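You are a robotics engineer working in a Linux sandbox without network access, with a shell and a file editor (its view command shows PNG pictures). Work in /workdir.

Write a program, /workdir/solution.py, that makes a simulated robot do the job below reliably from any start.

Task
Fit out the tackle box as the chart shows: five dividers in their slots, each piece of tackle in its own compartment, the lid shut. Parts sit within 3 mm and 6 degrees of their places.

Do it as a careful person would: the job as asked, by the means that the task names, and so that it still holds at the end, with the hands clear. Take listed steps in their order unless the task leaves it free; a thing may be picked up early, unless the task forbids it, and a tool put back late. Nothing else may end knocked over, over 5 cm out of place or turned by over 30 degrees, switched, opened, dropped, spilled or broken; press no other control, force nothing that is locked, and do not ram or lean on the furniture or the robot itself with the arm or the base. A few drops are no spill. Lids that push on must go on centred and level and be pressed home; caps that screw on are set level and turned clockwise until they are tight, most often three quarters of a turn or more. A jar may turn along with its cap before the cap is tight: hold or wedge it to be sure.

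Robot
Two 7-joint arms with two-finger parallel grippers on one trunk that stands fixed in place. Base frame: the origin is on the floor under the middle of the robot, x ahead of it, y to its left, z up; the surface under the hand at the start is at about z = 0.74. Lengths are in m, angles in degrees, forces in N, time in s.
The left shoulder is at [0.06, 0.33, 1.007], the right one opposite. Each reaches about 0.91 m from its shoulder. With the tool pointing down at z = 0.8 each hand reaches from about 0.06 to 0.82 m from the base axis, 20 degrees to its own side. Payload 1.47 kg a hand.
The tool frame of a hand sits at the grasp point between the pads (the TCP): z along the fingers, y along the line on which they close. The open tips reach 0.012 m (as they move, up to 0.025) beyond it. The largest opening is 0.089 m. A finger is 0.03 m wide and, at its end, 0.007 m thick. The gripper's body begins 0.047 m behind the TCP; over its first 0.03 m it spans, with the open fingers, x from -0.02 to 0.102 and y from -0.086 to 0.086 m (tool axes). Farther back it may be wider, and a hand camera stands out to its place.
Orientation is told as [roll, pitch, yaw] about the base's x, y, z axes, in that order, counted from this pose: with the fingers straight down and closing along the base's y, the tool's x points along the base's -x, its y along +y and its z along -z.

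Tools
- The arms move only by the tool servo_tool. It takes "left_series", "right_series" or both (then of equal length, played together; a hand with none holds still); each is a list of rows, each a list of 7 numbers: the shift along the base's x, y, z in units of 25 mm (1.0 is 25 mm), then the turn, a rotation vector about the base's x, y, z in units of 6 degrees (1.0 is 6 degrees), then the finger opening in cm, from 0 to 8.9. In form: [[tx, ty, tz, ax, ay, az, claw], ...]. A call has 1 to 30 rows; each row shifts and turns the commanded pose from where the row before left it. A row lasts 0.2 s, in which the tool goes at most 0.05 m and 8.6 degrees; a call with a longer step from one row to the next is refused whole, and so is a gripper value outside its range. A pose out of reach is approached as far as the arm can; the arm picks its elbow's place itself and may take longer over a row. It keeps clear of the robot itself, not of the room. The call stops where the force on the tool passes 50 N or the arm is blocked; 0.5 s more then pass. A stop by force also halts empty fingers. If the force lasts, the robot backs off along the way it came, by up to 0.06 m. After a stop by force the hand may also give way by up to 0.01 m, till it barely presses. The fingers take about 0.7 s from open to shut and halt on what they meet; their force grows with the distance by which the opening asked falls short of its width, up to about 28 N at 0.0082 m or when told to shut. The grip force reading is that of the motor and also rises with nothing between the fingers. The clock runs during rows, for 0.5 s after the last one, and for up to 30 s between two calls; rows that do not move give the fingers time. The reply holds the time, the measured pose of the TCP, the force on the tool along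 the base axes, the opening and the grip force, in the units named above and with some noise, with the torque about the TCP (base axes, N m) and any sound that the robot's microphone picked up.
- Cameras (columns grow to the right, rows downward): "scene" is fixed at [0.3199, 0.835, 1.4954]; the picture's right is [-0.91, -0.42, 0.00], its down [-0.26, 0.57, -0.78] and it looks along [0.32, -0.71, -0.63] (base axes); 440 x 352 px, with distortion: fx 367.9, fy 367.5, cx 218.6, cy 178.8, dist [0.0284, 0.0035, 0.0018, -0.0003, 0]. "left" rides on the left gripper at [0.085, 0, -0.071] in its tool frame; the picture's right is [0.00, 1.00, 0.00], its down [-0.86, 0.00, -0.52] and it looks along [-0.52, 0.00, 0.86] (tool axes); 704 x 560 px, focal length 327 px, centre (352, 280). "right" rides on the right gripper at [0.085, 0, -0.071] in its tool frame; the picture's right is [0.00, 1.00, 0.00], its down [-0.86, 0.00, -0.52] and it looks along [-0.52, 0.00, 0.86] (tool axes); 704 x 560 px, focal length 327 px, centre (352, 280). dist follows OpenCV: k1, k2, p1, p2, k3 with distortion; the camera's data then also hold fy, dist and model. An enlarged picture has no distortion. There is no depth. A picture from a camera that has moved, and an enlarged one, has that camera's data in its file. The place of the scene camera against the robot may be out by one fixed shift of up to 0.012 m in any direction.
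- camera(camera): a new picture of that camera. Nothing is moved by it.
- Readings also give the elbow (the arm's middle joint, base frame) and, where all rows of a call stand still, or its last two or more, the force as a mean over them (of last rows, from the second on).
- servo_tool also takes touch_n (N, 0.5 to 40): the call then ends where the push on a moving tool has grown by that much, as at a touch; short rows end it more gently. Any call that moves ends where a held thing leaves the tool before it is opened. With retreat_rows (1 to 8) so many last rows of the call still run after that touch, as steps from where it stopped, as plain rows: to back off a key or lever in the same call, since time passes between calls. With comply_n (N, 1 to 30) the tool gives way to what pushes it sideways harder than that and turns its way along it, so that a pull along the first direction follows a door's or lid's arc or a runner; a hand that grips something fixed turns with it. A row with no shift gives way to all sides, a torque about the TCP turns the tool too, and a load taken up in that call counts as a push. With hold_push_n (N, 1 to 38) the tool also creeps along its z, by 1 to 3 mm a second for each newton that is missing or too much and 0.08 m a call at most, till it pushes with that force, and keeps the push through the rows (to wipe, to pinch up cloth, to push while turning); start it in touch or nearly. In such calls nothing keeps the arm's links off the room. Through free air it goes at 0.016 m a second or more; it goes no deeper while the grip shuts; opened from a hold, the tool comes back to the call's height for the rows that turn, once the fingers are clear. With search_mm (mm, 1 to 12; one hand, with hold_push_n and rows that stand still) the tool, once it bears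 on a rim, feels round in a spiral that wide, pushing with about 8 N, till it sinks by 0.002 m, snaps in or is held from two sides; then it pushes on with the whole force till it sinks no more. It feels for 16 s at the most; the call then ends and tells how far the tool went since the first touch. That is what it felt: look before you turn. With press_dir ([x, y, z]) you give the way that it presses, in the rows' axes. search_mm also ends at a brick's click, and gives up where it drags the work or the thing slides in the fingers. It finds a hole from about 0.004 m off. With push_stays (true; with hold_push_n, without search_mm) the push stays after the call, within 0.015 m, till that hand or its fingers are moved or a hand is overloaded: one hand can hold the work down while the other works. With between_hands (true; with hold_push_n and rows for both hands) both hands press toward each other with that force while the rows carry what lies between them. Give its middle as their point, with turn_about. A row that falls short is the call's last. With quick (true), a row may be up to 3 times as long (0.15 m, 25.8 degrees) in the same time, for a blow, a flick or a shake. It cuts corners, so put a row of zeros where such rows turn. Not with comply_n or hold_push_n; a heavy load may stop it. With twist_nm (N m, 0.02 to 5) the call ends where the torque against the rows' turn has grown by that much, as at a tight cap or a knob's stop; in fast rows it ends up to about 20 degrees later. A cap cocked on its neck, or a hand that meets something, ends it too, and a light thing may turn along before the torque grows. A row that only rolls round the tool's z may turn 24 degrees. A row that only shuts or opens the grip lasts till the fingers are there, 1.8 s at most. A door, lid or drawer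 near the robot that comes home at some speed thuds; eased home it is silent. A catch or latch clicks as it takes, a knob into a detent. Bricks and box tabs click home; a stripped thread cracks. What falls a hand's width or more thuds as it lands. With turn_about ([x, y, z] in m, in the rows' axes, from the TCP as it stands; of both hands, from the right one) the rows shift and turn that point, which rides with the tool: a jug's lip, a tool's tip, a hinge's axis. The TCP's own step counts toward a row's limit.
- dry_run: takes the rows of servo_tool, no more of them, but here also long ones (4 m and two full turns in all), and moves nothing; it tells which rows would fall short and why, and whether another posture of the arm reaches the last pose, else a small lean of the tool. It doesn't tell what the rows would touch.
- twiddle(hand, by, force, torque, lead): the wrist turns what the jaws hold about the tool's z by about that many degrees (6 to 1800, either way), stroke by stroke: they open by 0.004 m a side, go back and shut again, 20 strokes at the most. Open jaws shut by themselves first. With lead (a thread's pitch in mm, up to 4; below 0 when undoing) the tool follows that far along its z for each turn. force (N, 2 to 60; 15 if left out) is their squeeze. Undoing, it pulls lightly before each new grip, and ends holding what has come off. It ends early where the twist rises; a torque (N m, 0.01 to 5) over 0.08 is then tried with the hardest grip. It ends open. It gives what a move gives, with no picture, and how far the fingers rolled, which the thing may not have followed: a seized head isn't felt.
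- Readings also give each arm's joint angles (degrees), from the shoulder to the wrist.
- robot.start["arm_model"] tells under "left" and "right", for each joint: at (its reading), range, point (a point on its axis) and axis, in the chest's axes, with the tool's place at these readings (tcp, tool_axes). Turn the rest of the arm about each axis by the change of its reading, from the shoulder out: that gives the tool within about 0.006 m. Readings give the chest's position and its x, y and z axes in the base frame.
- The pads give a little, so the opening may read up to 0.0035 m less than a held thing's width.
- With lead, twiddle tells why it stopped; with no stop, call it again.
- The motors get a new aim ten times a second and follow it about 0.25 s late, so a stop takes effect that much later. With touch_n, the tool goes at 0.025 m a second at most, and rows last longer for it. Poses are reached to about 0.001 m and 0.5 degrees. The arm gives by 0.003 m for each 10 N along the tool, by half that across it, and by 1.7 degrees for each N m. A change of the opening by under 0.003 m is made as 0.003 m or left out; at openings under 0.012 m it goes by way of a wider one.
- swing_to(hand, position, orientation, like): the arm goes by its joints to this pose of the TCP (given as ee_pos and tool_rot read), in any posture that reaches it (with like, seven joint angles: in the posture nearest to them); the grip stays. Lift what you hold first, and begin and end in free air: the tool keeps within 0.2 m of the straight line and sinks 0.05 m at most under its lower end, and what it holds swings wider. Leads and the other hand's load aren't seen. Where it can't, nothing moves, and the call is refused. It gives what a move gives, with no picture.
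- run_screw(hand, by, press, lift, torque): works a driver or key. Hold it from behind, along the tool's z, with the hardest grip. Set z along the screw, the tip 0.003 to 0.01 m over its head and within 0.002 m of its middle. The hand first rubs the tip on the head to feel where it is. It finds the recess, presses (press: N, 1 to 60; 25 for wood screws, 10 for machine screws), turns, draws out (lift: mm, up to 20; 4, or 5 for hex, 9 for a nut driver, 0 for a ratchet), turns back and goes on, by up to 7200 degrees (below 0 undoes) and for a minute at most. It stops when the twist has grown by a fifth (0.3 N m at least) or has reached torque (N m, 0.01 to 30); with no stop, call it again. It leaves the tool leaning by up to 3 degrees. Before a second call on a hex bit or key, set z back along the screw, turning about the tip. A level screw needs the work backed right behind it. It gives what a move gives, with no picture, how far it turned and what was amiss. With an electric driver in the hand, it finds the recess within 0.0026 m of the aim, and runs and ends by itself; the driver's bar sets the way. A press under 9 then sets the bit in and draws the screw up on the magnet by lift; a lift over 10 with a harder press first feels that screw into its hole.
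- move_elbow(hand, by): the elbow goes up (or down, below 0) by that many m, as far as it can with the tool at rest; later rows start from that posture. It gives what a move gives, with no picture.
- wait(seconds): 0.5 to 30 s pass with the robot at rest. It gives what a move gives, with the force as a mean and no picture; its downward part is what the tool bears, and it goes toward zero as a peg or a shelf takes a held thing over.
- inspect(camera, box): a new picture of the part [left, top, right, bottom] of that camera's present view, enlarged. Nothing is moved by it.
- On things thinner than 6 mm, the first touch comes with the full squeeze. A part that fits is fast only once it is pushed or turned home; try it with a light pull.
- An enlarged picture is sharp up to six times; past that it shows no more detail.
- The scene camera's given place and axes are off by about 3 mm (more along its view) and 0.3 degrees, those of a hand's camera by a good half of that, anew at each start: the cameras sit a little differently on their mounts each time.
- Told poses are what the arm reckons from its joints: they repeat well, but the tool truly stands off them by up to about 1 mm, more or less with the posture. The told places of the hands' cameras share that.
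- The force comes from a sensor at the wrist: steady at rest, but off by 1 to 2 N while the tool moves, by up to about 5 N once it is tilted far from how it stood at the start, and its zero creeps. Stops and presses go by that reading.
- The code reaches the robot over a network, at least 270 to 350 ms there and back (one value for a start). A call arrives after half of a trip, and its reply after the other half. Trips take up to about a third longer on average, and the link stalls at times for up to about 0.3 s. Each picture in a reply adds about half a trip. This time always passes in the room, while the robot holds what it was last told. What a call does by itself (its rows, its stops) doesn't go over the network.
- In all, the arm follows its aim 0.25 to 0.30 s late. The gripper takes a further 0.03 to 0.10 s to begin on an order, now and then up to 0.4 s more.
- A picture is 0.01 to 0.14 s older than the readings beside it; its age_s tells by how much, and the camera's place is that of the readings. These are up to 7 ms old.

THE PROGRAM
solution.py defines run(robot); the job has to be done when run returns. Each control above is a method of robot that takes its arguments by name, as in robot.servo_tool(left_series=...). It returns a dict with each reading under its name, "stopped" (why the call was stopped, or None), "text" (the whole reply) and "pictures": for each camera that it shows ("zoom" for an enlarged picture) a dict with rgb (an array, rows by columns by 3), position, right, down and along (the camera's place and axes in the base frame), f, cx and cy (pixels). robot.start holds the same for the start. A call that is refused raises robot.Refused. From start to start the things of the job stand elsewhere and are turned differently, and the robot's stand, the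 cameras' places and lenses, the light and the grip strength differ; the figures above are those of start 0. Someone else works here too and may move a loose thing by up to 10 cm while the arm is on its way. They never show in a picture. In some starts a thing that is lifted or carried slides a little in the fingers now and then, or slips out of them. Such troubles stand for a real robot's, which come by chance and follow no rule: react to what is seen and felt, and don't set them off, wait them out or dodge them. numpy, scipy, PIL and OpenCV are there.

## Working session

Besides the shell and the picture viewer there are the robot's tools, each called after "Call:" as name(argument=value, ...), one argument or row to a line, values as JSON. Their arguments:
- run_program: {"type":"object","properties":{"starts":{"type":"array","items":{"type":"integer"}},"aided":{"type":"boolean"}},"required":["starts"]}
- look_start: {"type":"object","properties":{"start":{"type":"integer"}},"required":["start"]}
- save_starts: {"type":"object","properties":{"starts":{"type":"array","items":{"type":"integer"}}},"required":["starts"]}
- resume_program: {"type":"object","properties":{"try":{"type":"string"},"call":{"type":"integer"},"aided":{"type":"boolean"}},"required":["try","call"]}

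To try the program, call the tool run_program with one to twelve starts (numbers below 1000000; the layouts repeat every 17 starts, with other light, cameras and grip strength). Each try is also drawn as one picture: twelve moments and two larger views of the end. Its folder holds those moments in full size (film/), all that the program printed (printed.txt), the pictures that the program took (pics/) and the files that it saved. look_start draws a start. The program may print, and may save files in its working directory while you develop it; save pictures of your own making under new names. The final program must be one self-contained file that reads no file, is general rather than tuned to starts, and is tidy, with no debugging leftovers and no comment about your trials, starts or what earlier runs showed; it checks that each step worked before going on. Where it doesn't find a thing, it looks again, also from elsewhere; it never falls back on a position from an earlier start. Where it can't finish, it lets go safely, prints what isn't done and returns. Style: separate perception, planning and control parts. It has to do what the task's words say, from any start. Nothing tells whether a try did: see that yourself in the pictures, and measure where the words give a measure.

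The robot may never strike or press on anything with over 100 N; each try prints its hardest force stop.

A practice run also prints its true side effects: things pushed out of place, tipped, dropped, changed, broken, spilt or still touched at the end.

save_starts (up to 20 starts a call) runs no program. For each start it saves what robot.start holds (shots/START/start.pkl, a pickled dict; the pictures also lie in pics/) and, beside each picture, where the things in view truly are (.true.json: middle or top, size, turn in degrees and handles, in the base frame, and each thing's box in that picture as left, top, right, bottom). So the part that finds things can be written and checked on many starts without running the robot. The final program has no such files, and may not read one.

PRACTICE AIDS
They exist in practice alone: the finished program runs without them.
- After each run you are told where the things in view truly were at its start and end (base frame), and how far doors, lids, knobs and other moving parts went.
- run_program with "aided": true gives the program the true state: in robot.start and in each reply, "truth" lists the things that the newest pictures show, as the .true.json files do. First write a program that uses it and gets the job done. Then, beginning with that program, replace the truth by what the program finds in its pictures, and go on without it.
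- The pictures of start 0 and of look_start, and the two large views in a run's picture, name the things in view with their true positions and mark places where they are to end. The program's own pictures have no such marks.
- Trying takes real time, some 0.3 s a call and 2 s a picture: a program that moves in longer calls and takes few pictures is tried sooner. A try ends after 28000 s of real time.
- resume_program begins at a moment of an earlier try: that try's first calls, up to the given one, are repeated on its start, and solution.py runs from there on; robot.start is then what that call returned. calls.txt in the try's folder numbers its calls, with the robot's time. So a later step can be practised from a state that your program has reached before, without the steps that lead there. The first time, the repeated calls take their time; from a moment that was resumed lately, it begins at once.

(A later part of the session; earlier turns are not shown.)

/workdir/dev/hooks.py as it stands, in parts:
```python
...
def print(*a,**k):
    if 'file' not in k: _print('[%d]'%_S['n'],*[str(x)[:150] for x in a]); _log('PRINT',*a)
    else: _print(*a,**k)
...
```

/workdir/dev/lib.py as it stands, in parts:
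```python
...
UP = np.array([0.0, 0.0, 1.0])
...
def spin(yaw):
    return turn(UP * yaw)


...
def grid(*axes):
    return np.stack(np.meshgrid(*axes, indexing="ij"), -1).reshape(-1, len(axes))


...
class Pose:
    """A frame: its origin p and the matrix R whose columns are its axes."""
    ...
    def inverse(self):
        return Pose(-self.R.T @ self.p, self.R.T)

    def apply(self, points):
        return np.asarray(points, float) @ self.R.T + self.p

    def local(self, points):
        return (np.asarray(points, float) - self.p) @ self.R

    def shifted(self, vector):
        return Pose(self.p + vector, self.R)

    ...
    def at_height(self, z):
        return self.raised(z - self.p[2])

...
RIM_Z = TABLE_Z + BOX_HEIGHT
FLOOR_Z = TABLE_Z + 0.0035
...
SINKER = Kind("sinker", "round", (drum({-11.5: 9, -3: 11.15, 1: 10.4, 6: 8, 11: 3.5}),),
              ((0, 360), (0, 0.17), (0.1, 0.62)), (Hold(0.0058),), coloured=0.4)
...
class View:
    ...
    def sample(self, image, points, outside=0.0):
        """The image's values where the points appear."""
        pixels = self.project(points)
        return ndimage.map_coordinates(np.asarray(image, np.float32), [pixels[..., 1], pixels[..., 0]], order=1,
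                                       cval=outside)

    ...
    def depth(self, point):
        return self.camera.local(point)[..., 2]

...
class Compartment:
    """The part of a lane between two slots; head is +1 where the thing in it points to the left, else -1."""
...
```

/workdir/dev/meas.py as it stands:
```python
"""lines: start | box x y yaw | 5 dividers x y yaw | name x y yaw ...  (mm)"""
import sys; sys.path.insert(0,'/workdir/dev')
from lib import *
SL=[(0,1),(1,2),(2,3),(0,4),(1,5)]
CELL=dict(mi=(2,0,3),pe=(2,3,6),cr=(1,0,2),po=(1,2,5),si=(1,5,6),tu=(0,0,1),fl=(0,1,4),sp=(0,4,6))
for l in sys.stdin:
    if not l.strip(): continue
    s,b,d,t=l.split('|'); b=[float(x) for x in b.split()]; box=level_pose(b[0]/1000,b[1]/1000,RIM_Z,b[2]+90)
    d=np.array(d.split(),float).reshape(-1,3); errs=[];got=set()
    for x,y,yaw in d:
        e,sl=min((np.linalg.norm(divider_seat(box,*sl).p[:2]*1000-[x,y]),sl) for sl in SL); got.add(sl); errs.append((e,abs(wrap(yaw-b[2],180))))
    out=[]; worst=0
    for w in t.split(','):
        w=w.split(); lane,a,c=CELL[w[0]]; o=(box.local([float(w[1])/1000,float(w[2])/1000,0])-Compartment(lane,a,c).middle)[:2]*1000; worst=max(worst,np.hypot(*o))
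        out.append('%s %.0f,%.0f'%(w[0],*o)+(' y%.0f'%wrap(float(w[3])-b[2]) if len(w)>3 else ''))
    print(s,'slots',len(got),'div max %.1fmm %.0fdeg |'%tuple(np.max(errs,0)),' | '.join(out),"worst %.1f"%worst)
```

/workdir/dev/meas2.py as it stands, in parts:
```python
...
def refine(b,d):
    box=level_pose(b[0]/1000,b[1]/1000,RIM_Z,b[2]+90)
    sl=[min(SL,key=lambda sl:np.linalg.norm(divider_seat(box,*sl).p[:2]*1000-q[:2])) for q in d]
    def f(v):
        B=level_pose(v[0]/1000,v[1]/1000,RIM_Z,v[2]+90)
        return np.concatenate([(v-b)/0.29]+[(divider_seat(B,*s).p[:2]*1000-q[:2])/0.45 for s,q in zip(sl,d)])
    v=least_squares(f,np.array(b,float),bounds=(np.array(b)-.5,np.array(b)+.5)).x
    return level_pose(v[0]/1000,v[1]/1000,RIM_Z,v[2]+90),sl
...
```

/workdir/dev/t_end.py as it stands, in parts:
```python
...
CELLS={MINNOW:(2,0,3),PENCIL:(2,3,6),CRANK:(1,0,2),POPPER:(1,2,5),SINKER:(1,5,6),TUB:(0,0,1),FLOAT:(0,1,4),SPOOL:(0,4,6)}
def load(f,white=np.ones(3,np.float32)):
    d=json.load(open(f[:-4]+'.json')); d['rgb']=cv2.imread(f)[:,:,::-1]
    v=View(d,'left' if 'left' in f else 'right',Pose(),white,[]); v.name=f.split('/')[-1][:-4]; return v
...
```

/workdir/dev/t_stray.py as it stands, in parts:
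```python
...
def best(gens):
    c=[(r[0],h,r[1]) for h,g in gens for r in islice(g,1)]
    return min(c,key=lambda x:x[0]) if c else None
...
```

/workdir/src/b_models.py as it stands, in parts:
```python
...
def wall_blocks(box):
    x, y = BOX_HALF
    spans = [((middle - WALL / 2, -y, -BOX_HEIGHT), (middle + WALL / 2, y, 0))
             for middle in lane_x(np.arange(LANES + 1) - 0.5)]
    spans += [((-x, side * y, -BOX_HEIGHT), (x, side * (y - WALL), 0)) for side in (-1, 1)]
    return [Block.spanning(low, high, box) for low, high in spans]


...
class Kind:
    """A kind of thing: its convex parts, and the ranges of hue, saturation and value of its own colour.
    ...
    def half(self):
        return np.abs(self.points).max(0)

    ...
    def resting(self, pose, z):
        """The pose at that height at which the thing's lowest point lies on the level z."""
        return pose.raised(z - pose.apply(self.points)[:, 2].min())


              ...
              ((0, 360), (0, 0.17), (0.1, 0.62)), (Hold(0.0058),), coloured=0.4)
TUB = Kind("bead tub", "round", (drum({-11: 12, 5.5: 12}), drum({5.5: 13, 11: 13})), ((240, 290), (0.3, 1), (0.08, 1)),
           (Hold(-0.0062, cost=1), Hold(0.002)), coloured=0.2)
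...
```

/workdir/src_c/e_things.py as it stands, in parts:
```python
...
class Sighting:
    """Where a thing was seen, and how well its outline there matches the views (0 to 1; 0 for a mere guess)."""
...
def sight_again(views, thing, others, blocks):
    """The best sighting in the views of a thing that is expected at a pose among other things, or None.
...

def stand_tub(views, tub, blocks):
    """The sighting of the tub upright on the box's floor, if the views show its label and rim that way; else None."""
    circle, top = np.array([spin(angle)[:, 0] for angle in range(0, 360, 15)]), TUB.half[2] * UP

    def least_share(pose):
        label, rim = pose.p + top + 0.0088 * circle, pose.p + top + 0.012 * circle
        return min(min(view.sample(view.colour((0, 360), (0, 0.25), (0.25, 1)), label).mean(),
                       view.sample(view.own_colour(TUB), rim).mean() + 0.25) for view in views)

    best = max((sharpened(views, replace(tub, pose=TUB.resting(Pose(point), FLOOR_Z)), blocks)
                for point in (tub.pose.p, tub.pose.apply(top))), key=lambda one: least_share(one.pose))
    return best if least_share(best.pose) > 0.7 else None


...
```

View /tmp/v2.png

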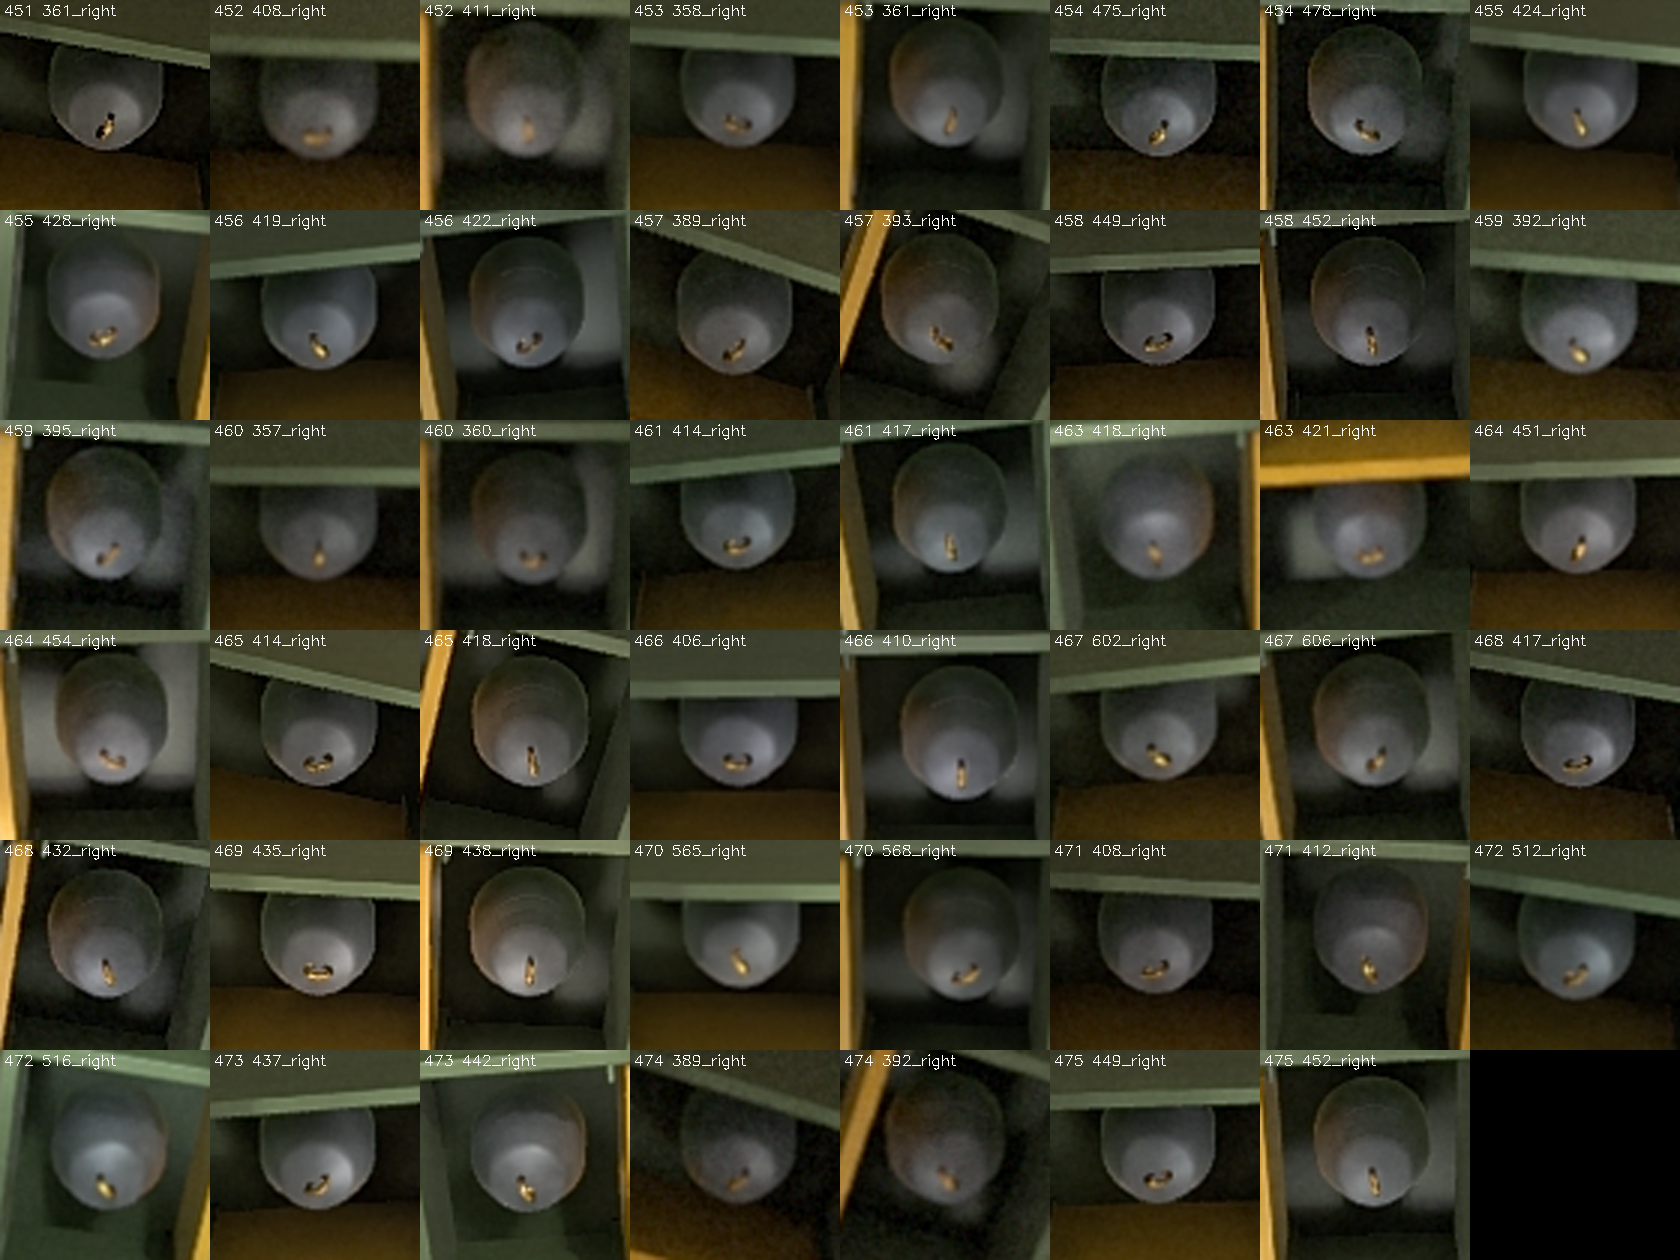

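```bash
cd /workdir && cat > dev/t_si3.py <<'E'
from t_end import *
import pickle
from meas2 import refine
R=pickle.load(open('dev/si.pkl','rb'))
T={}
for r in ('052','053','058','059','064'):
    for l in open(f'dev/r{r}.txt'):
        s,b,d,t=l.split('|'); b=[float(x) for x in b.split()]; d=np.array(d.split(),float).reshape(-1,3); box,sl=refine(b,d)
        for w in t.split(','):
            w=w.split()
            if w[0]=='si': T[s]=(box.local([float(w[1])/1000,float(w[2])/1000,0])-Compartment(*CELLS[SINKER]).middle)[:2]*1000
H=float(sys.argv[1])
def warm(view,pts):
    level=np.log(view.rgb+0.04); size=0.001*view.focal/view.depth(pts[0])
    w=cv2.GaussianBlur(level[...,0]-level[...,2],(0,0),size)
    ring=np.array([spin(a)[:,0] for a in range(0,360,45)])*0.004
    return view.sample(w,pts)-np.max([view.sample(w,pts+r) for r in ring],0)
E=[];D=[]
for run,o in R:
    c=Compartment(*CELLS[SINKER]); g=grid(*[np.linspace(-0.008,0.008,33)]*2,[0.0]); sc=[]; per=[]
    for f,p,M in o[:2]:
        v=load(f); b=Pose(p,M); pts=b.apply(c.middle*[1,1,0]+g+[0,0,FLOOR_Z+H-RIM_Z]); s=warm(v,pts); sc.append(s); per.append(g[s>s.max()*0.8].mean(0)[:2]*1000 if s.max()>0 else np.zeros(2))
    s=np.sum(sc,0); best=g[s>s.max()*0.8].mean(0)[:2]*1000; k=s.argmax()
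    t=T.get(run[-3:])
    if t is not None: E.append(best-t)
    if len(per)==2: D.append(np.linalg.norm(per[0]-per[1]))
    if len(sys.argv)>2: print(run[-3:],best.round(1),[round(float(x[k]),2) for x in sc],np.round(per,1).tolist(),t.round(1) if t is not None else '')
print(H,np.mean(E,0).round(2),np.std(E,0).round(2),np.abs(E).max(0).round(1),np.median(D).round(2))
E
for h in 0.023 0.024 0.025 0.026; do python3 dev/t_si3.py $h; done; python3 dev/t_si3.py 0.025 v
```

```text
0.023 [nan nan] [nan nan] [nan nan] 2.39
0.024 [0.06 0.34] [0.91 0.43] [1.9 1.1] 1.66
0.025 [ 0.14 -0.  ] [0.68 0.36] [1.3 0.7] 0.93
0.026 [ 0.26 -0.3 ] [0.48 0.32] [1.2 1. ] 0.52
400 [ 0.  -0.6] [0.05, 0.37] [[0.3, -0.3], [-0.3, -1.0]] 
401 [-0.5 -0.3] [0.03, 0.14] [[0.0, 0.0], [-1.0, -0.5]] 
402 [-0.6 -0.2] [0.14, 0.39] [[-0.4, 0.1], [-0.5, -0.5]] 
403 [0.3 0. ] [0.07, 0.24] [[-0.3, -0.3], [0.9, -0.1]] 
404 [0.9 0.2] [0.03, 0.31] [[0.2, 0.3], [0.9, 0.1]] 
405 [ 0.5 -0.5] [0.2, 0.38] [[0.8, -0.5], [0.6, -0.4]] 
406 [ 0.7 -1.9] [0.04, 0.3] [[0.1, -0.8], [1.0, -2.8]] [ 0.  -2.2]
407 [ 0.  -0.8] [0.12, 0.22] [[0.9, -0.7], [-0.3, -1.0]] 
408 [0.  0.3] [0.14, 0.22] [[0.7, 0.4], [-0.4, -0.1]] 
409 [-0.4 -0.2] [0.11, 0.27] [[-0.3, -0.2], [-0.5, -0.4]] 
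410 [-0.9  0.7] [0.04, 0.24] [[0.2, 0.7], [-1.3, 0.4]] 
411 [0.6 0.4] [0.13, 0.25] [[0.3, 0.3], [0.8, 0.6]] 
412 [ 0.8 -0.3] [0.03] [[0.8, -0.3]] 
414 [ 0.  -0.6] [0.13, 0.24] [[0.4, -0.2], [-0.3, -1.2]] 
415 [0.1 0.2] [0.17, 0.38] [[0.4, 0.3], [0.0, 0.0]] 
416 [0.  0.8] [0.06, 0.19] [[0.6, 0.9], [-0.4, 0.6]] 
417 [-0.4 -0.3] [0.04, 0.25] [[0.0, 0.0], [-0.5, -0.9]] 
418 [ 0.4 -0.2] [0.01, 0.39] [[0.0, -0.3], [0.5, -0.1]] 
419 [ 0.  -0.9] [0.18, 0.28] [[0.6, -0.9], [-0.5, -1.2]] 
420 [0.9 0.7] [0.09, 0.26] [[0.9, 0.7], [1.0, 0.5]] 
421 [-0.6  0.8] [0.2, 0.39] [[-0.1, 1.3], [-0.6, 0.6]] 
422 [-0.4 -0.2] [0.12, 0.38] [[0.0, -0.1], [-0.6, -0.4]] 
423 [ 0.2 -0.9] [0.27, 0.45] [[0.7, -0.3], [-0.1, -1.2]] [-0.7 -0.1]
446 [ 0.8 -0.8] [0.15, 0.33] [[0.5, -0.3], [0.8, -1.0]] [-0.2 -0.8]
447 [ 0.6 -0.8] [0.14, 0.18] [[0.6, -0.8], [0.7, -0.9]] [-0.1 -1. ]
448 [-0.5  0. ] [0.12, 0.35] [[-0.3, 0.3], [-0.7, -0.3]] 
449 [-0.4 -0.8] [0.05, 0.23] [[0.0, -0.5], [-0.8, -0.6]] [-0.4 -0.3]
450 [ 0.  -0.8] [0.14, 0.27] [[0.8, -0.7], [-0.3, -1.0]] [ 0.2 -0.7]
451 [-0.4 -0.5] [0.19] [[-0.4, -0.5]] [-0.5  0.1]
452 [0.  0.6] [0.11, 0.21] [[0.4, 0.8], [-0.4, -0.1]] [0.4 0.5]
453 [ 0.1 -0.1] [0.03, 0.28] [[1.2, 0.2], [-0.1, -0.2]] [-0.3  0.2]
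454 [-0.4  0.3] [0.15, 0.3] [[0.1, 0.7], [-0.8, -0.2]] 
455 [ 0.6 -0.9] [0.16, 0.33] [[0.3, -0.8], [0.7, -0.8]] [-0.8 -0.5]
456 [-0.2  0.4] [0.14, 0.18] [[0.3, 0.3], [-0.7, 0.1]] [-0.   0.5]
457 [-0.3  1.3] [0.1, 0.4] [[-0.3, 1.5], [-0.3, 1.0]] 
458 [-0.4 -0.3] [0.04, 0.35] [[0.3, 0.0], [-0.5, -0.5]] [-0.3 -0.2]
459 [-0.3  0.3] [0.03, 0.19] [[0.3, 0.5], [-0.5, -0.3]] [-0.2  0.5]
460 [-0.8 -0.8] [0.02, 0.28] [[0.0, -0.5], [-1.0, -1.1]] 
461 [ 0.4 -0.3] [0.17, 0.29] [[0.8, -0.3], [0.0, -0.5]] [-0.1 -0.6]
463 [ 0.6 -0.9] [0.24, 0.36] [[0.7, -0.6], [0.6, -1.3]] 
464 [-0.3 -0.4] [0.15, 0.24] [[0.1, -0.3], [-0.5, -0.4]] [-0.2 -0.8]
465 [ 0.1 -0.3] [0.16, 0.33] [[-0.1, -0.2], [0.0, -0.5]] 
466 [-0.4 -2.2] [0.14, 0.25] [[0.8, -2.2], [-0.9, -2.5]] [ 0.  -2.9]
467 [-0.5 -0.8] [0.15, 0.27] [[0.1, -0.7], [-0.8, -0.9]] [ 0.7 -0.8]
468 [-0.5  0.3] [0.11, 0.31] [[-0.5, 0.5], [-0.5, 0.0]] [0.1 0.4]
469 [-0.1  0.3] [0.22, 0.27] [[0.5, 0.5], [-0.4, 0.1]] [-0.9  0.6]
470 [-0.6 -2.6] [0.24, 0.22] [[-0.1, -2.1], [-0.9, -3.5]] [ 0.3 -2.9]
471 [0.7 0.4] [0.15, 0.37] [[0.5, 0.8], [0.8, 0.1]] 
472 [0.9 0.3] [0.14, 0.34] [[0.3, 0.3], [1.0, 0.3]] [0.2 0.4]
473 [0.8 0. ] [0.02, 0.36] [[-0.5, 0.0], [1.2, -0.1]] [-0.5 -0.5]
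474 [-0.3  0.3] [0.09, 0.28] [[0.2, 0.8], [-0.4, -0.1]] 
475 [-0.5 -0.8] [0.09, 0.29] [[0.3, -0.8], [-0.8, -1.0]] [ 0.4 -1.3]
0.025 [ 0.14 -0.  ] [0.68 0.36] [1.3 0.7] 0.93/workdir/dev/t_si3.py:23: RuntimeWarning: Mean of empty slice.
  s=np.sum(sc,0); best=g[s>s.max()*0.8].mean(0)[:2]*1000; k=s.argmax()
numpy/_core/_methods.py:136: RuntimeWarning: invalid value encountered in divide
  ret = um.true_divide(
```

```bash
cd /workdir && cat dev/x45.py; sed -i 's/-np.max(\[view.sample(w,pts+r) for r in ring\],0)/-np.median([view.sample(w,pts+r) for r in ring],0)/' dev/t_si3.py; for h in 0.0255 0.026 0.0265 0.027; do python3 dev/t_si3.py $h; done; python3 dev/t_si3.py 0.0265 v | cut -c1-40 | paste - - -; for s in 466 470; do python3 - <<E
import json,glob
L=open('runs/064_start$s/calls.txt').read().split('\n')
print(len(L))
E
done; ls runs/064_start466/pics | grep png | sed -n '/^39[0-9]/p;/^4[01][0-9]/p' | tr '\n' ' '; cat runs/064_start466/pics/410_right.json
```

```text
def run(robot):
    job=Job(robot); hand=job.rig.right
    call=job.rig.call
    def c(control,**a):
        r=call(control,**a); print(control,r['right_ee_pos'],r['right_finger_gap'],r['right_grip_force'],r['right_ft_force']); return r
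    job.rig.call=c
    hand.load=Load(CRANK,Pose(),0.0213); hand.asked_gap=0.0
    job.handler.let_go(hand,0.0235,0.0095)
    hand.grip(0.06); hand.look()
0.0255 [0.25 0.  ] [0.51 0.33] [1.1 0.6] 0.9
0.026 [ 0.28 -0.09] [0.49 0.35] [1.2 0.7] 0.64
0.0265 [ 0.32 -0.18] [0.45 0.36] [1.3 0.8] 0.44
0.027 [ 0.37 -0.27] [0.42 0.41] [1.4 1.1] 0.52
400 [ 0.7 -0.7] [0.44, 0.43] [[0.7, -0.3	401 [ 0.  -0.5] [0.31, 0.17] [[0.0, -0.6	402 [-0.1 -0.4] [0.35, 0.42] [[-0.2, -0.
403 [ 0.  -0.5] [0.41, 0.35] [[0.0, -0.5	404 [-0.  -0.1] [0.37, 0.41] [[0.3, -0.0	405 [ 0.1 -0.7] [0.44, 0.52] [[0.4, -1.0
406 [ 0.4 -1.6] [0.37, 0.47] [[0.4, -1.6	407 [ 0.8 -1. ] [0.37, 0.27] [[0.8, -0.9	408 [ 0.5 -0. ] [0.39, 0.26] [[0.5, -0.1
409 [ 0.  -0.4] [0.42, 0.31] [[0.0, -0.3	410 [-0.1  0.3] [0.33, 0.28] [[0.0, 0.3]	411 [0.  0.3] [0.48, 0.3] [[0.0, -0.2], 
412 [ 0.3 -0.3] [0.25] [[0.3, -0.3]] 	414 [ 0.3 -0.8] [0.36, 0.32] [[0.3, -0.6	415 [ 0.5 -0.1] [0.49, 0.41] [[0.5, 0.1]
416 [0.7 0.5] [0.28, 0.24] [[0.7, 0.5], 	417 [ 0.  -0.4] [0.39, 0.28] [[-0.2, -0.	418 [-0.2 -0.5] [0.32, 0.39] [[0.0, -0.9
419 [ 0.4 -1.4] [0.43, 0.33] [[0.5, -1.5	420 [0.3 0.5] [0.35, 0.35] [[0.6, 0.3], 	421 [0.  0.8] [0.44, 0.48] [[-0.1, 0.6],
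422 [ 0.2 -0.5] [0.39, 0.43] [[0.2, -0.3	423 [ 0.1 -0.2] [0.39, 0.49] [[-0.0, 0.2	446 [ 0. -1.] [0.43, 0.42] [[0.7, -0.8],
447 [ 0.3 -1. ] [0.36, 0.25] [[0.5, -0.8	448 [-0.  -0.1] [0.47, 0.41] [[0.0, 0.0]	449 [ 0.  -0.9] [0.35, 0.26] [[0.0, -0.9
450 [ 0.5 -1. ] [0.4, 0.34] [[0.6, -1.1]	451 [-0.1 -0.7] [0.39] [[-0.1, -0.7]] [-	452 [0.3 0.3] [0.35, 0.24] [[0.4, 0.5], 
453 [ 0.7 -0.1] [0.34, 0.31] [[1.0, -0.3	454 [0.1 0. ] [0.47, 0.4] [[0.3, 0.3], [	455 [ 0.  -1.2] [0.36, 0.38] [[0.3, -1.5
456 [0. 0.] [0.44, 0.25] [[0.0, 0.0], [1	457 [0.1 1.1] [0.38, 0.51] [[-0.0, 1.4],	458 [ 0.4 -0.4] [0.36, 0.38] [[0.4, -0.2
459 [0.2 0.2] [0.38, 0.26] [[-0.0, 0.7],	460 [-0.2 -1. ] [0.31, 0.31] [[0.0, -0.8	461 [ 0.8 -0.7] [0.4, 0.33] [[0.8, -0.7]
463 [ 0.  -0.4] [0.31, 0.39] [[-0.4, -0.	464 [ 0.2 -0.6] [0.45, 0.28] [[0.2, -0.6	465 [ 0.5 -0.5] [0.4, 0.39] [[0.2, -0.7]
466 [ 0.3 -2.5] [0.37, 0.31] [[0.4, -2.4	467 [-0.1 -0.9] [0.45, 0.34] [[-0.1, -1.	468 [0.1 0.2] [0.35, 0.37] [[0.1, 0.1], 
469 [0.3 0. ] [0.49, 0.34] [[0.4, 0.1], 	470 [-0.  -3.4] [0.39, 0.37] [[-0.0, -3.	471 [0.  0.1] [0.36, 0.47] [[0.5, 0.3], 
472 [ 0.2 -0.1] [0.42, 0.47] [[0.3, -0.2	473 [-0.1 -0.1] [0.35, 0.47] [[-0.4, -0.	474 [0.3 0.3] [0.33, 0.38] [[0.3, 0.7], 
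475 [ 0.2 -1. ] [0.34, 0.35] [[0.3, -1.0	0.0265 [ 0.32 -0.18] [0.45 0.36] [1.3 0.	
496
711
395_left.png 397_left.png 398_right.png 399_zoom.png 406_right.png 410_right.png 413_right.png 416_right.png 419_right.png {"position": [0.6168, -0.1776, 0.9264], "right": [-0.0004, -1.0, 0.0004], "down": [-0.8572, 0.0006, 0.515], "along": [-0.515, -0.0001, -0.8572], "f": 326.9, "cx": 352.0, "cy": 280.0, "age_s": 0.044}
```

```bash
cd /workdir && tail -32 runs/064_start470/calls.txt | tr '\n' ';'; echo; tail -32 runs/064_start466/calls.txt | tr '\n' ';'; cp -r src src_e; python3 - <<'E'
import re
def sub(f,a,b):
    s=open(f).read(); assert s.count(a)==1,(f,a); open(f,'w').write(s.replace(a,b))
sub('src/e_things.py','''def stand_tub(views, tub, blocks):
    """The sighting of the tub upright on the box's floor, if the views show its label and rim that way; else None."""
    circle, top = np.array([spin(angle)[:, 0] for angle in range(0, 360, 15)]), TUB.half[2] * UP

    def least_share(pose):
        label, rim = pose.p + top + 0.0088 * circle, pose.p + top + 0.012 * circle
''','''CIRCLE = np.array([spin(angle)[:, 0] for angle in range(0, 360, 15)])


def stand_sinker(views, sinker):
    """The sighting of the sinker upright on the box's floor, if the views show its brass eyelet there; else None."""
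    pose, shifts = SINKER.resting(Pose(sinker.pose.p), FLOOR_Z), grid(*[np.linspace(-0.006, 0.006, 25)] * 2, [0.0])
    eyelets, scores = pose.p + SINKER_EYELET + shifts, []
    for view in views:
        level = np.log(view.rgb + 0.04)
        warmth = cv2.GaussianBlur(level[..., 0] - level[..., 2], (0, 0), 0.001 * view.focal / view.depth(pose.p))
        round_about = view.sample(warmth, eyelets + 0.0035 * CIRCLE[:, None])
        scores.append(view.sample(warmth, eyelets) - np.percentile(round_about, 80, 0))
    scores = np.mean(scores, 0)
    if scores.max() < 0.1:
        return None
    return replace(sinker, pose=pose.shifted(shifts[scores > 0.8 * scores.max()].mean(0)))


def stand_tub(views, tub, blocks):
    """The sighting of the tub upright on the box's floor, if the views show its label and rim that way; else None."""
    top = TUB.half[2] * UP

    def least_share(pose):
        label, rim = pose.p + top + 0.0088 * CIRCLE, pose.p + top + 0.012 * CIRCLE
''')
sub('src/b_models.py','''TUB = Kind("bead tub"''','''SINKER_EYELET = 0.015 * UP
TUB = Kind("bead tub"''')
E
dev/build.sh lib; cat > dev/t_si4.py <<'E'
from t_end import *
import pickle, lib
from meas2 import refine
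R=pickle.load(open('dev/si.pkl','rb'))
rng=np.random.default_rng(0); out=[]
c=Compartment(*CELLS[SINKER])
for run,o in R:
    vs=[]; b0=Pose(*o[0][1:])
    for f,p,M in o[:2]:
        v=load(f); v.camera=b0.at_height(RIM_Z)@Pose(p,M).inverse()@v.camera; vs.append(v)
    b0=b0.at_height(RIM_Z); row=[]
    guess=Sighting(SINKER,SINKER.resting(Pose(b0.apply(c.middle)),FLOOR_Z))
    seen=sight_again(vs,guess,[],wall_blocks(b0))
    def off(s): return None if s is None else ((b0.local(s.pose.p)-c.middle)[:2]*1000).round(1)
    r=[off(stand_sinker(vs,replace(guess,pose=guess.pose.shifted(b0.R@[dx,dy,0])))) for dx,dy in ((0,0),(0.004,0.004),(0,-0.005),(0,0.012),(0.013,0))]
    print(run[-3:],off(seen),seen and '%.2f'%seen.match,seen and off(stand_sinker(vs,seen)),'|',*r, '|',*[off(stand_sinker([v],guess)) for v in vs])
E
python3 dev/t_si4.py
```

```text
679 1205.4 s dry_run;680 1208.8 s servo_tool;681 1209.1 s camera;682 1210.0 s inspect;683 1211.2 s dry_run;684 1212.4 s servo_tool;685 1212.8 s camera;686 1213.3 s dry_run;687 1216.7 s servo_tool;688 1217.1 s camera;689 1218.4 s dry_run;690 1221.4 s servo_tool;691 1221.8 s camera;692 1222.3 s camera;693 1223.2 s dry_run;694 1230.1 s servo_tool;695 1230.4 s dry_run;696 1230.8 s camera;697 1231.4 s camera;698 1234.5 s servo_tool;699 1244.8 s servo_tool;700 1253.0 s servo_tool;701 1255.5 s servo_tool;702 1255.9 s dry_run;703 1262.8 s servo_tool;704 1264.7 s servo_tool;705 1265.1 s camera;706 1267.0 s camera;707 1274.3 s servo_tool;708 1277.5 s servo_tool;709 1284.5 s servo_tool;710 1287.7 s servo_tool;
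464 878.2 s servo_tool;465 878.6 s camera;466 880.1 s inspect;467 880.8 s dry_run;468 882.3 s servo_tool;469 882.6 s camera;470 883.2 s dry_run;471 886.6 s servo_tool;472 886.9 s camera;473 888.4 s dry_run;474 893.7 s servo_tool;475 894.0 s camera;476 894.6 s camera;477 895.6 s dry_run;478 902.5 s servo_tool;479 904.4 s servo_tool;480 904.7 s dry_run;481 905.0 s camera;482 905.5 s camera;483 908.6 s servo_tool;484 918.1 s servo_tool;485 926.2 s servo_tool;486 928.1 s servo_tool;487 928.4 s dry_run;488 936.4 s servo_tool;489 938.5 s servo_tool;490 938.9 s camera;491 941.0 s camera;492 949.9 s servo_tool;493 953.3 s servo_tool;494 960.3 s servo_tool;495 963.6 s servo_tool;400 [-0.7  0.3] 0.67 [ 0.7 -0.7] | [ 0.6 -0.8] [ 0.7 -0.8] [ 0.6 -0.8] None None | [ 0.8 -0.7] [ 0.5 -0.9]
401 [-4.1  0.9] 0.64 [-0.1 -0.7] | [-0.1 -0.6] [-0.1 -0.6] [-0.1 -0.7] None None | [ 0.1 -0.7] [-0.3 -0.5]
402 [ 0.6 -0.2] 0.48 [-0.2 -0.4] | [-0.2 -0.5] [-0.2 -0.3] [-0.3 -0.4] None None | [-0.5 -0.5] [-0.  -0.4]
403 [-1.9  0.5] 0.77 [ 0.1 -0.4] | [ 0.1 -0.6] [ 0.1 -0.5] [-0.  -0.6] None None | [-0.  -0.7] [ 0.1 -0.2]
404 [-0.4  0.6] 0.74 [ 0.3 -0. ] | [ 0.2 -0. ] [0.4 0.1] [ 0.3 -0. ] None None | [ 0.5 -0.2] [-0.1 -0. ]
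405 [-1.5  0.4] 0.76 [ 0.1 -0.8] | [ 0.  -0.6] [-0.  -0.6] [-0.1 -0.6] None None | [ 0.4 -1.1] [-0.5 -0.2]
406 [-0.6  0.2] 0.61 [ 0.4 -1.6] | [ 0.4 -1.6] [ 0.3 -1.6] [ 0.4 -1.6] None None | [ 0.2 -1.5] [ 0.5 -1.7]
407 [-1.6  4.6] 0.59 [ 0.5 -0.9] | [ 0.6 -1. ] [ 0.6 -0.9] [ 0.6 -0.9] None None | [ 0.6 -1. ] [ 0.4 -1. ]
408 [-0.7 -2. ] 0.61 [ 0.4 -0. ] | [ 0.5 -0.1] [ 0.3 -0. ] [0.4 0. ] None None | [ 0.3 -0. ] [ 0.5 -0. ]
409 [-0.8 -0.7] 0.65 [ 0.2 -0.6] | [ 0.1 -0.6] [ 0.2 -0.6] [ 0.1 -0.5] None None | [ 0.1 -0.4] [ 0.1 -0.6]
410 [-3.   1.6] 0.55 [-0.3  0.2] | [-0.2  0.3] [-0.2  0.2] [-0.1  0.3] None None | [-0.1  0.3] [-0.5  0.3]
411 [-0.4  0.2] 0.84 [ 0.1 -0.1] | [ 0.1 -0.1] [ 0.1 -0.2] [ 0.1 -0.1] None None | [ 0.1 -0.4] [-0.2  1.3]
412 [-0.5  8.5] 0.65 None | [ 0.6 -0.4] [ 0.5 -0.4] [ 0.5 -0.5] None None | [ 0.6 -0.4]
414 [-4.2 -0.1] 0.65 [ 0.3 -0.8] | [ 0.3 -0.9] [ 0.4 -0.9] [ 0.2 -0.8] None None | [ 0.1 -0.5] [ 0.5 -1.2]
415 [-1.1  2.7] 0.62 [ 0.4 -0.1] | [ 0.6 -0.1] [ 0.5 -0.1] [ 0.4 -0. ] None None | [ 0.6 -0.1] [ 0.4 -0.1]
416 [-0.6 -0.1] 0.55 [0.5 0.5] | [0.5 0.5] [0.4 0.6] [0.3 0.5] None None | [0.6 0.6] [0.3 0.5]
417 [-0.3  0. ] 0.61 [-0.2 -0.4] | [-0.2 -0.5] [-0.2 -0.5] [-0.2 -0.5] None None | [-0.4 -0.3] [ 0.3 -0.8]
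418 [-1.1  0.3] 0.77 [-0.1 -0.6] | [-0.  -0.7] [-0.1 -0.6] [-0.  -0.6] None None | [-0.1 -1. ] [-0.2 -0.3]
419 [ 0.1 -1.7] 0.54 [ 0.2 -1.3] | [ 0.2 -1.3] [ 0.2 -1.3] [ 0.3 -1.2] None None | [ 0.1 -1.4] [ 0.3 -1.2]
420 [-1.  1.] 0.76 [0.3 0.5] | [0.3 0.5] [0.3 0.4] [0.2 0.5] None None | [0.5 0.3] [-0.   0.5]
421 [-4.2 -0.2] 0.53 [-0.1  0.7] | [-0.3  0.8] [-0.3  0.8] [-0.2  0.7] None None | [-0.3  0.8] [-0.2  0.9]
422 [-1.   2.5] 0.61 [ 0.1 -0.5] | [ 0.2 -0.5] [ 0.2 -0.6] [ 0.2 -0.5] None None | [ 0.4 -0.5] [ 0.1 -0.5]
423 [-1.5  0.8] 0.71 [ 0.1 -0.3] | [ 0.2 -0.5] [ 0.2 -0.3] [ 0.2 -0.5] None None | [ 0.1 -0.1] [ 0.3 -0.6]
446 [-2.1 -0.5] 0.82 [ 0.2 -0.8] | [ 0.2 -1. ] [ 0.3 -0.9] [ 0.3 -0.9] None None | [ 0.8 -0.9] [-0.1 -1. ]
447 [-1.4 -0.7] 0.77 [ 0.3 -0.9] | [ 0.2 -0.9] [ 0.2 -0.9] [ 0.2 -0.9] None None | [ 0.5 -0.9] [-0.3 -0.9]
448 [-3.   1.5] 0.61 [-0.1 -0.4] | [ 0.1 -0.2] [ 0.  -0.2] [-0.1 -0.3] None None | [ 0.  -0.1] [-0.1 -0.4]
449 [-2.2  1.3] 0.65 [-0.  -1.1] | [ 0.  -1.2] [ 0.  -1.1] [-0.1 -1.2] None None | [ 0.2 -1.2] [ 0.  -0.8]
450 [ 96.9 158.7] 0.65 None | [ 0.2 -1. ] [ 0.3 -1. ] [ 0.3 -1. ] None None | [ 0.5 -1. ] [ 0.2 -0.9]
451 [-5.4  7.3] 0.54 None | [-0.1 -0.9] [-0.1 -0.9] [-0.2 -1. ] None None | [-0.1 -0.9]
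452 [-0.6 -1. ] 0.56 [0.5 0.3] | [0.5 0.3] [0.5 0.3] [0.6 0.3] None None | [0.5 0.5] [0.2 0.1]
453 [-1.7 -0.4] 0.61 [ 0.6 -0.2] | [ 0.7 -0.1] [ 0.6 -0.1] [ 0.6 -0.1] None None | [ 0.9 -0.2] [ 0.5 -0.1]
454 [-2.6 -0.5] 0.57 [-0.1 -0.1] | [ 0.1 -0.1] [ 0.1 -0.1] [0. 0.] None None | [0.4 0.2] [-0.3 -0.4]
455 [-1.3 -0.1] 0.81 [ 0.1 -1.2] | [ 0.1 -1.2] [ 0.1 -1.2] [ 0.1 -1.3] None None | [ 0.2 -1.5] [ 0.  -1.1]
456 [-1.7  3.2] 0.59 [-0.1 -0. ] | [-0.1 -0.1] [ 0.  -0.1] [-0. -0.] None None | [-0.1 -0.1] [0.1 0. ]
457 [-4.9  3.8] 0.58 [0.2 1.1] | [0.1 1.1] [0.2 1.1] [0.2 1.1] None None | [0.2 1.2] [0.2 1.1]
458 [-2.6  3.5] 0.58 [ 0.4 -0.4] | [ 0.4 -0.4] [ 0.3 -0.4] [ 0.2 -0.4] None None | [ 0.6 -0.3] [ 0.  -0.4]
459 [-1.7  2. ] 0.57 [-0.1  0.2] | [0.1 0.1] [-0.   0.2] [0.1 0. ] None None | [-0.1  0.2] [ 0.5 -0.2]
460 [-1.7 -2.1] 0.58 [-0.1 -1.1] | [-0.1 -1. ] [-0.2 -1.1] [-0.2 -1. ] None None | [-0.1 -1.1] [-0.2 -1.1]
461 [-0.9  2.2] 0.64 [ 0.7 -0.6] | [ 0.8 -0.6] [ 0.6 -0.6] [ 0.8 -0.6] None None | [ 0.8 -0.6] [ 0.7 -0.6]
463 [-2.6  1.4] 0.74 [ 0.2 -0.4] | [ 0.2 -0.5] [ 0.4 -0.4] [ 0.2 -0.5] None None | [-0.2 -0.4] [ 0.6 -0.6]
464 [-1.7  3.6] 0.57 [ 0.1 -0.8] | [ 0.  -0.7] [ 0.2 -0.7] [ 0.1 -0.8] None None | [ 0.2 -0.8] [-0.  -0.7]
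465 [0.  0.4] 0.65 [ 0.6 -0.5] | [ 0.6 -0.5] [ 0.5 -0.5] [ 0.6 -0.4] None None | [ 0.7 -0.6] [ 0.8 -0.4]
466 [-1.5  0.1] 0.66 [ 0.3 -2.5] | [ 0.3 -2.5] [ 0.1 -1.9] [ 0.3 -2.4] None None | [ 0.5 -2.4] [-0.1 -2.6]
467 [-1.6  0.1] 0.59 [-0.2 -1. ] | [-0.3 -1. ] [-0.3 -1.1] [-0.3 -0.9] None None | [-0.3 -0.9] [-0.1 -1. ]
468 [-4.1  2.1] 0.61 [0.3 0.2] | [0.1 0.1] [0.3 0.2] [0.3 0.2] None None | [0.4 0.3] [0.2 0.2]
469 [-0.7  1.7] 0.60 [0.4 0. ] | [0.4 0.1] [0.3 0.1] [0.3 0. ] None None | [0.2 0.2] [0.3 0.1]
470 [-1.6 -0.2] 0.59 [-0.1 -3.3] | [ 0.1 -3.2] [-0.4 -2.1] [-0.  -3.3] None None | [-0.1 -2.9] [-0.1 -3.5]
471 [-0.7  1.1] 0.71 [0.1 0.1] | [0.3 0.3] [0.2 0.3] [0.3 0.3] None None | [0.6 0.3] [-0.2  0.2]
472 [-1.3  0.4] 0.77 [0.4 0.1] | [ 0.3 -0.1] [ 0.4 -0. ] [0.3 0.1] None None | [ 0.5 -0.2] [0.2 0. ]
473 [-1.1  0.8] 0.80 [ 0.1 -0.2] | [ 0.2 -0.1] [ 0.1 -0.1] [ 0.1 -0.1] None None | [-0.3 -0.4] [0.3 0. ]
474 [-1.   3.7] 0.50 [0.3 0.4] | [0.3 0.2] [0.3 0.1] [0.4 0.3] None None | [0.4 0.4] [0.2 0.1]
475 [-2.5  2. ] 0.58 [ 0.3 -0.9] | [ 0.3 -1. ] [ 0.3 -1. ] [ 0.4 -1. ] None None | [ 0.6 -0.9] [ 0.  -0.9]
```

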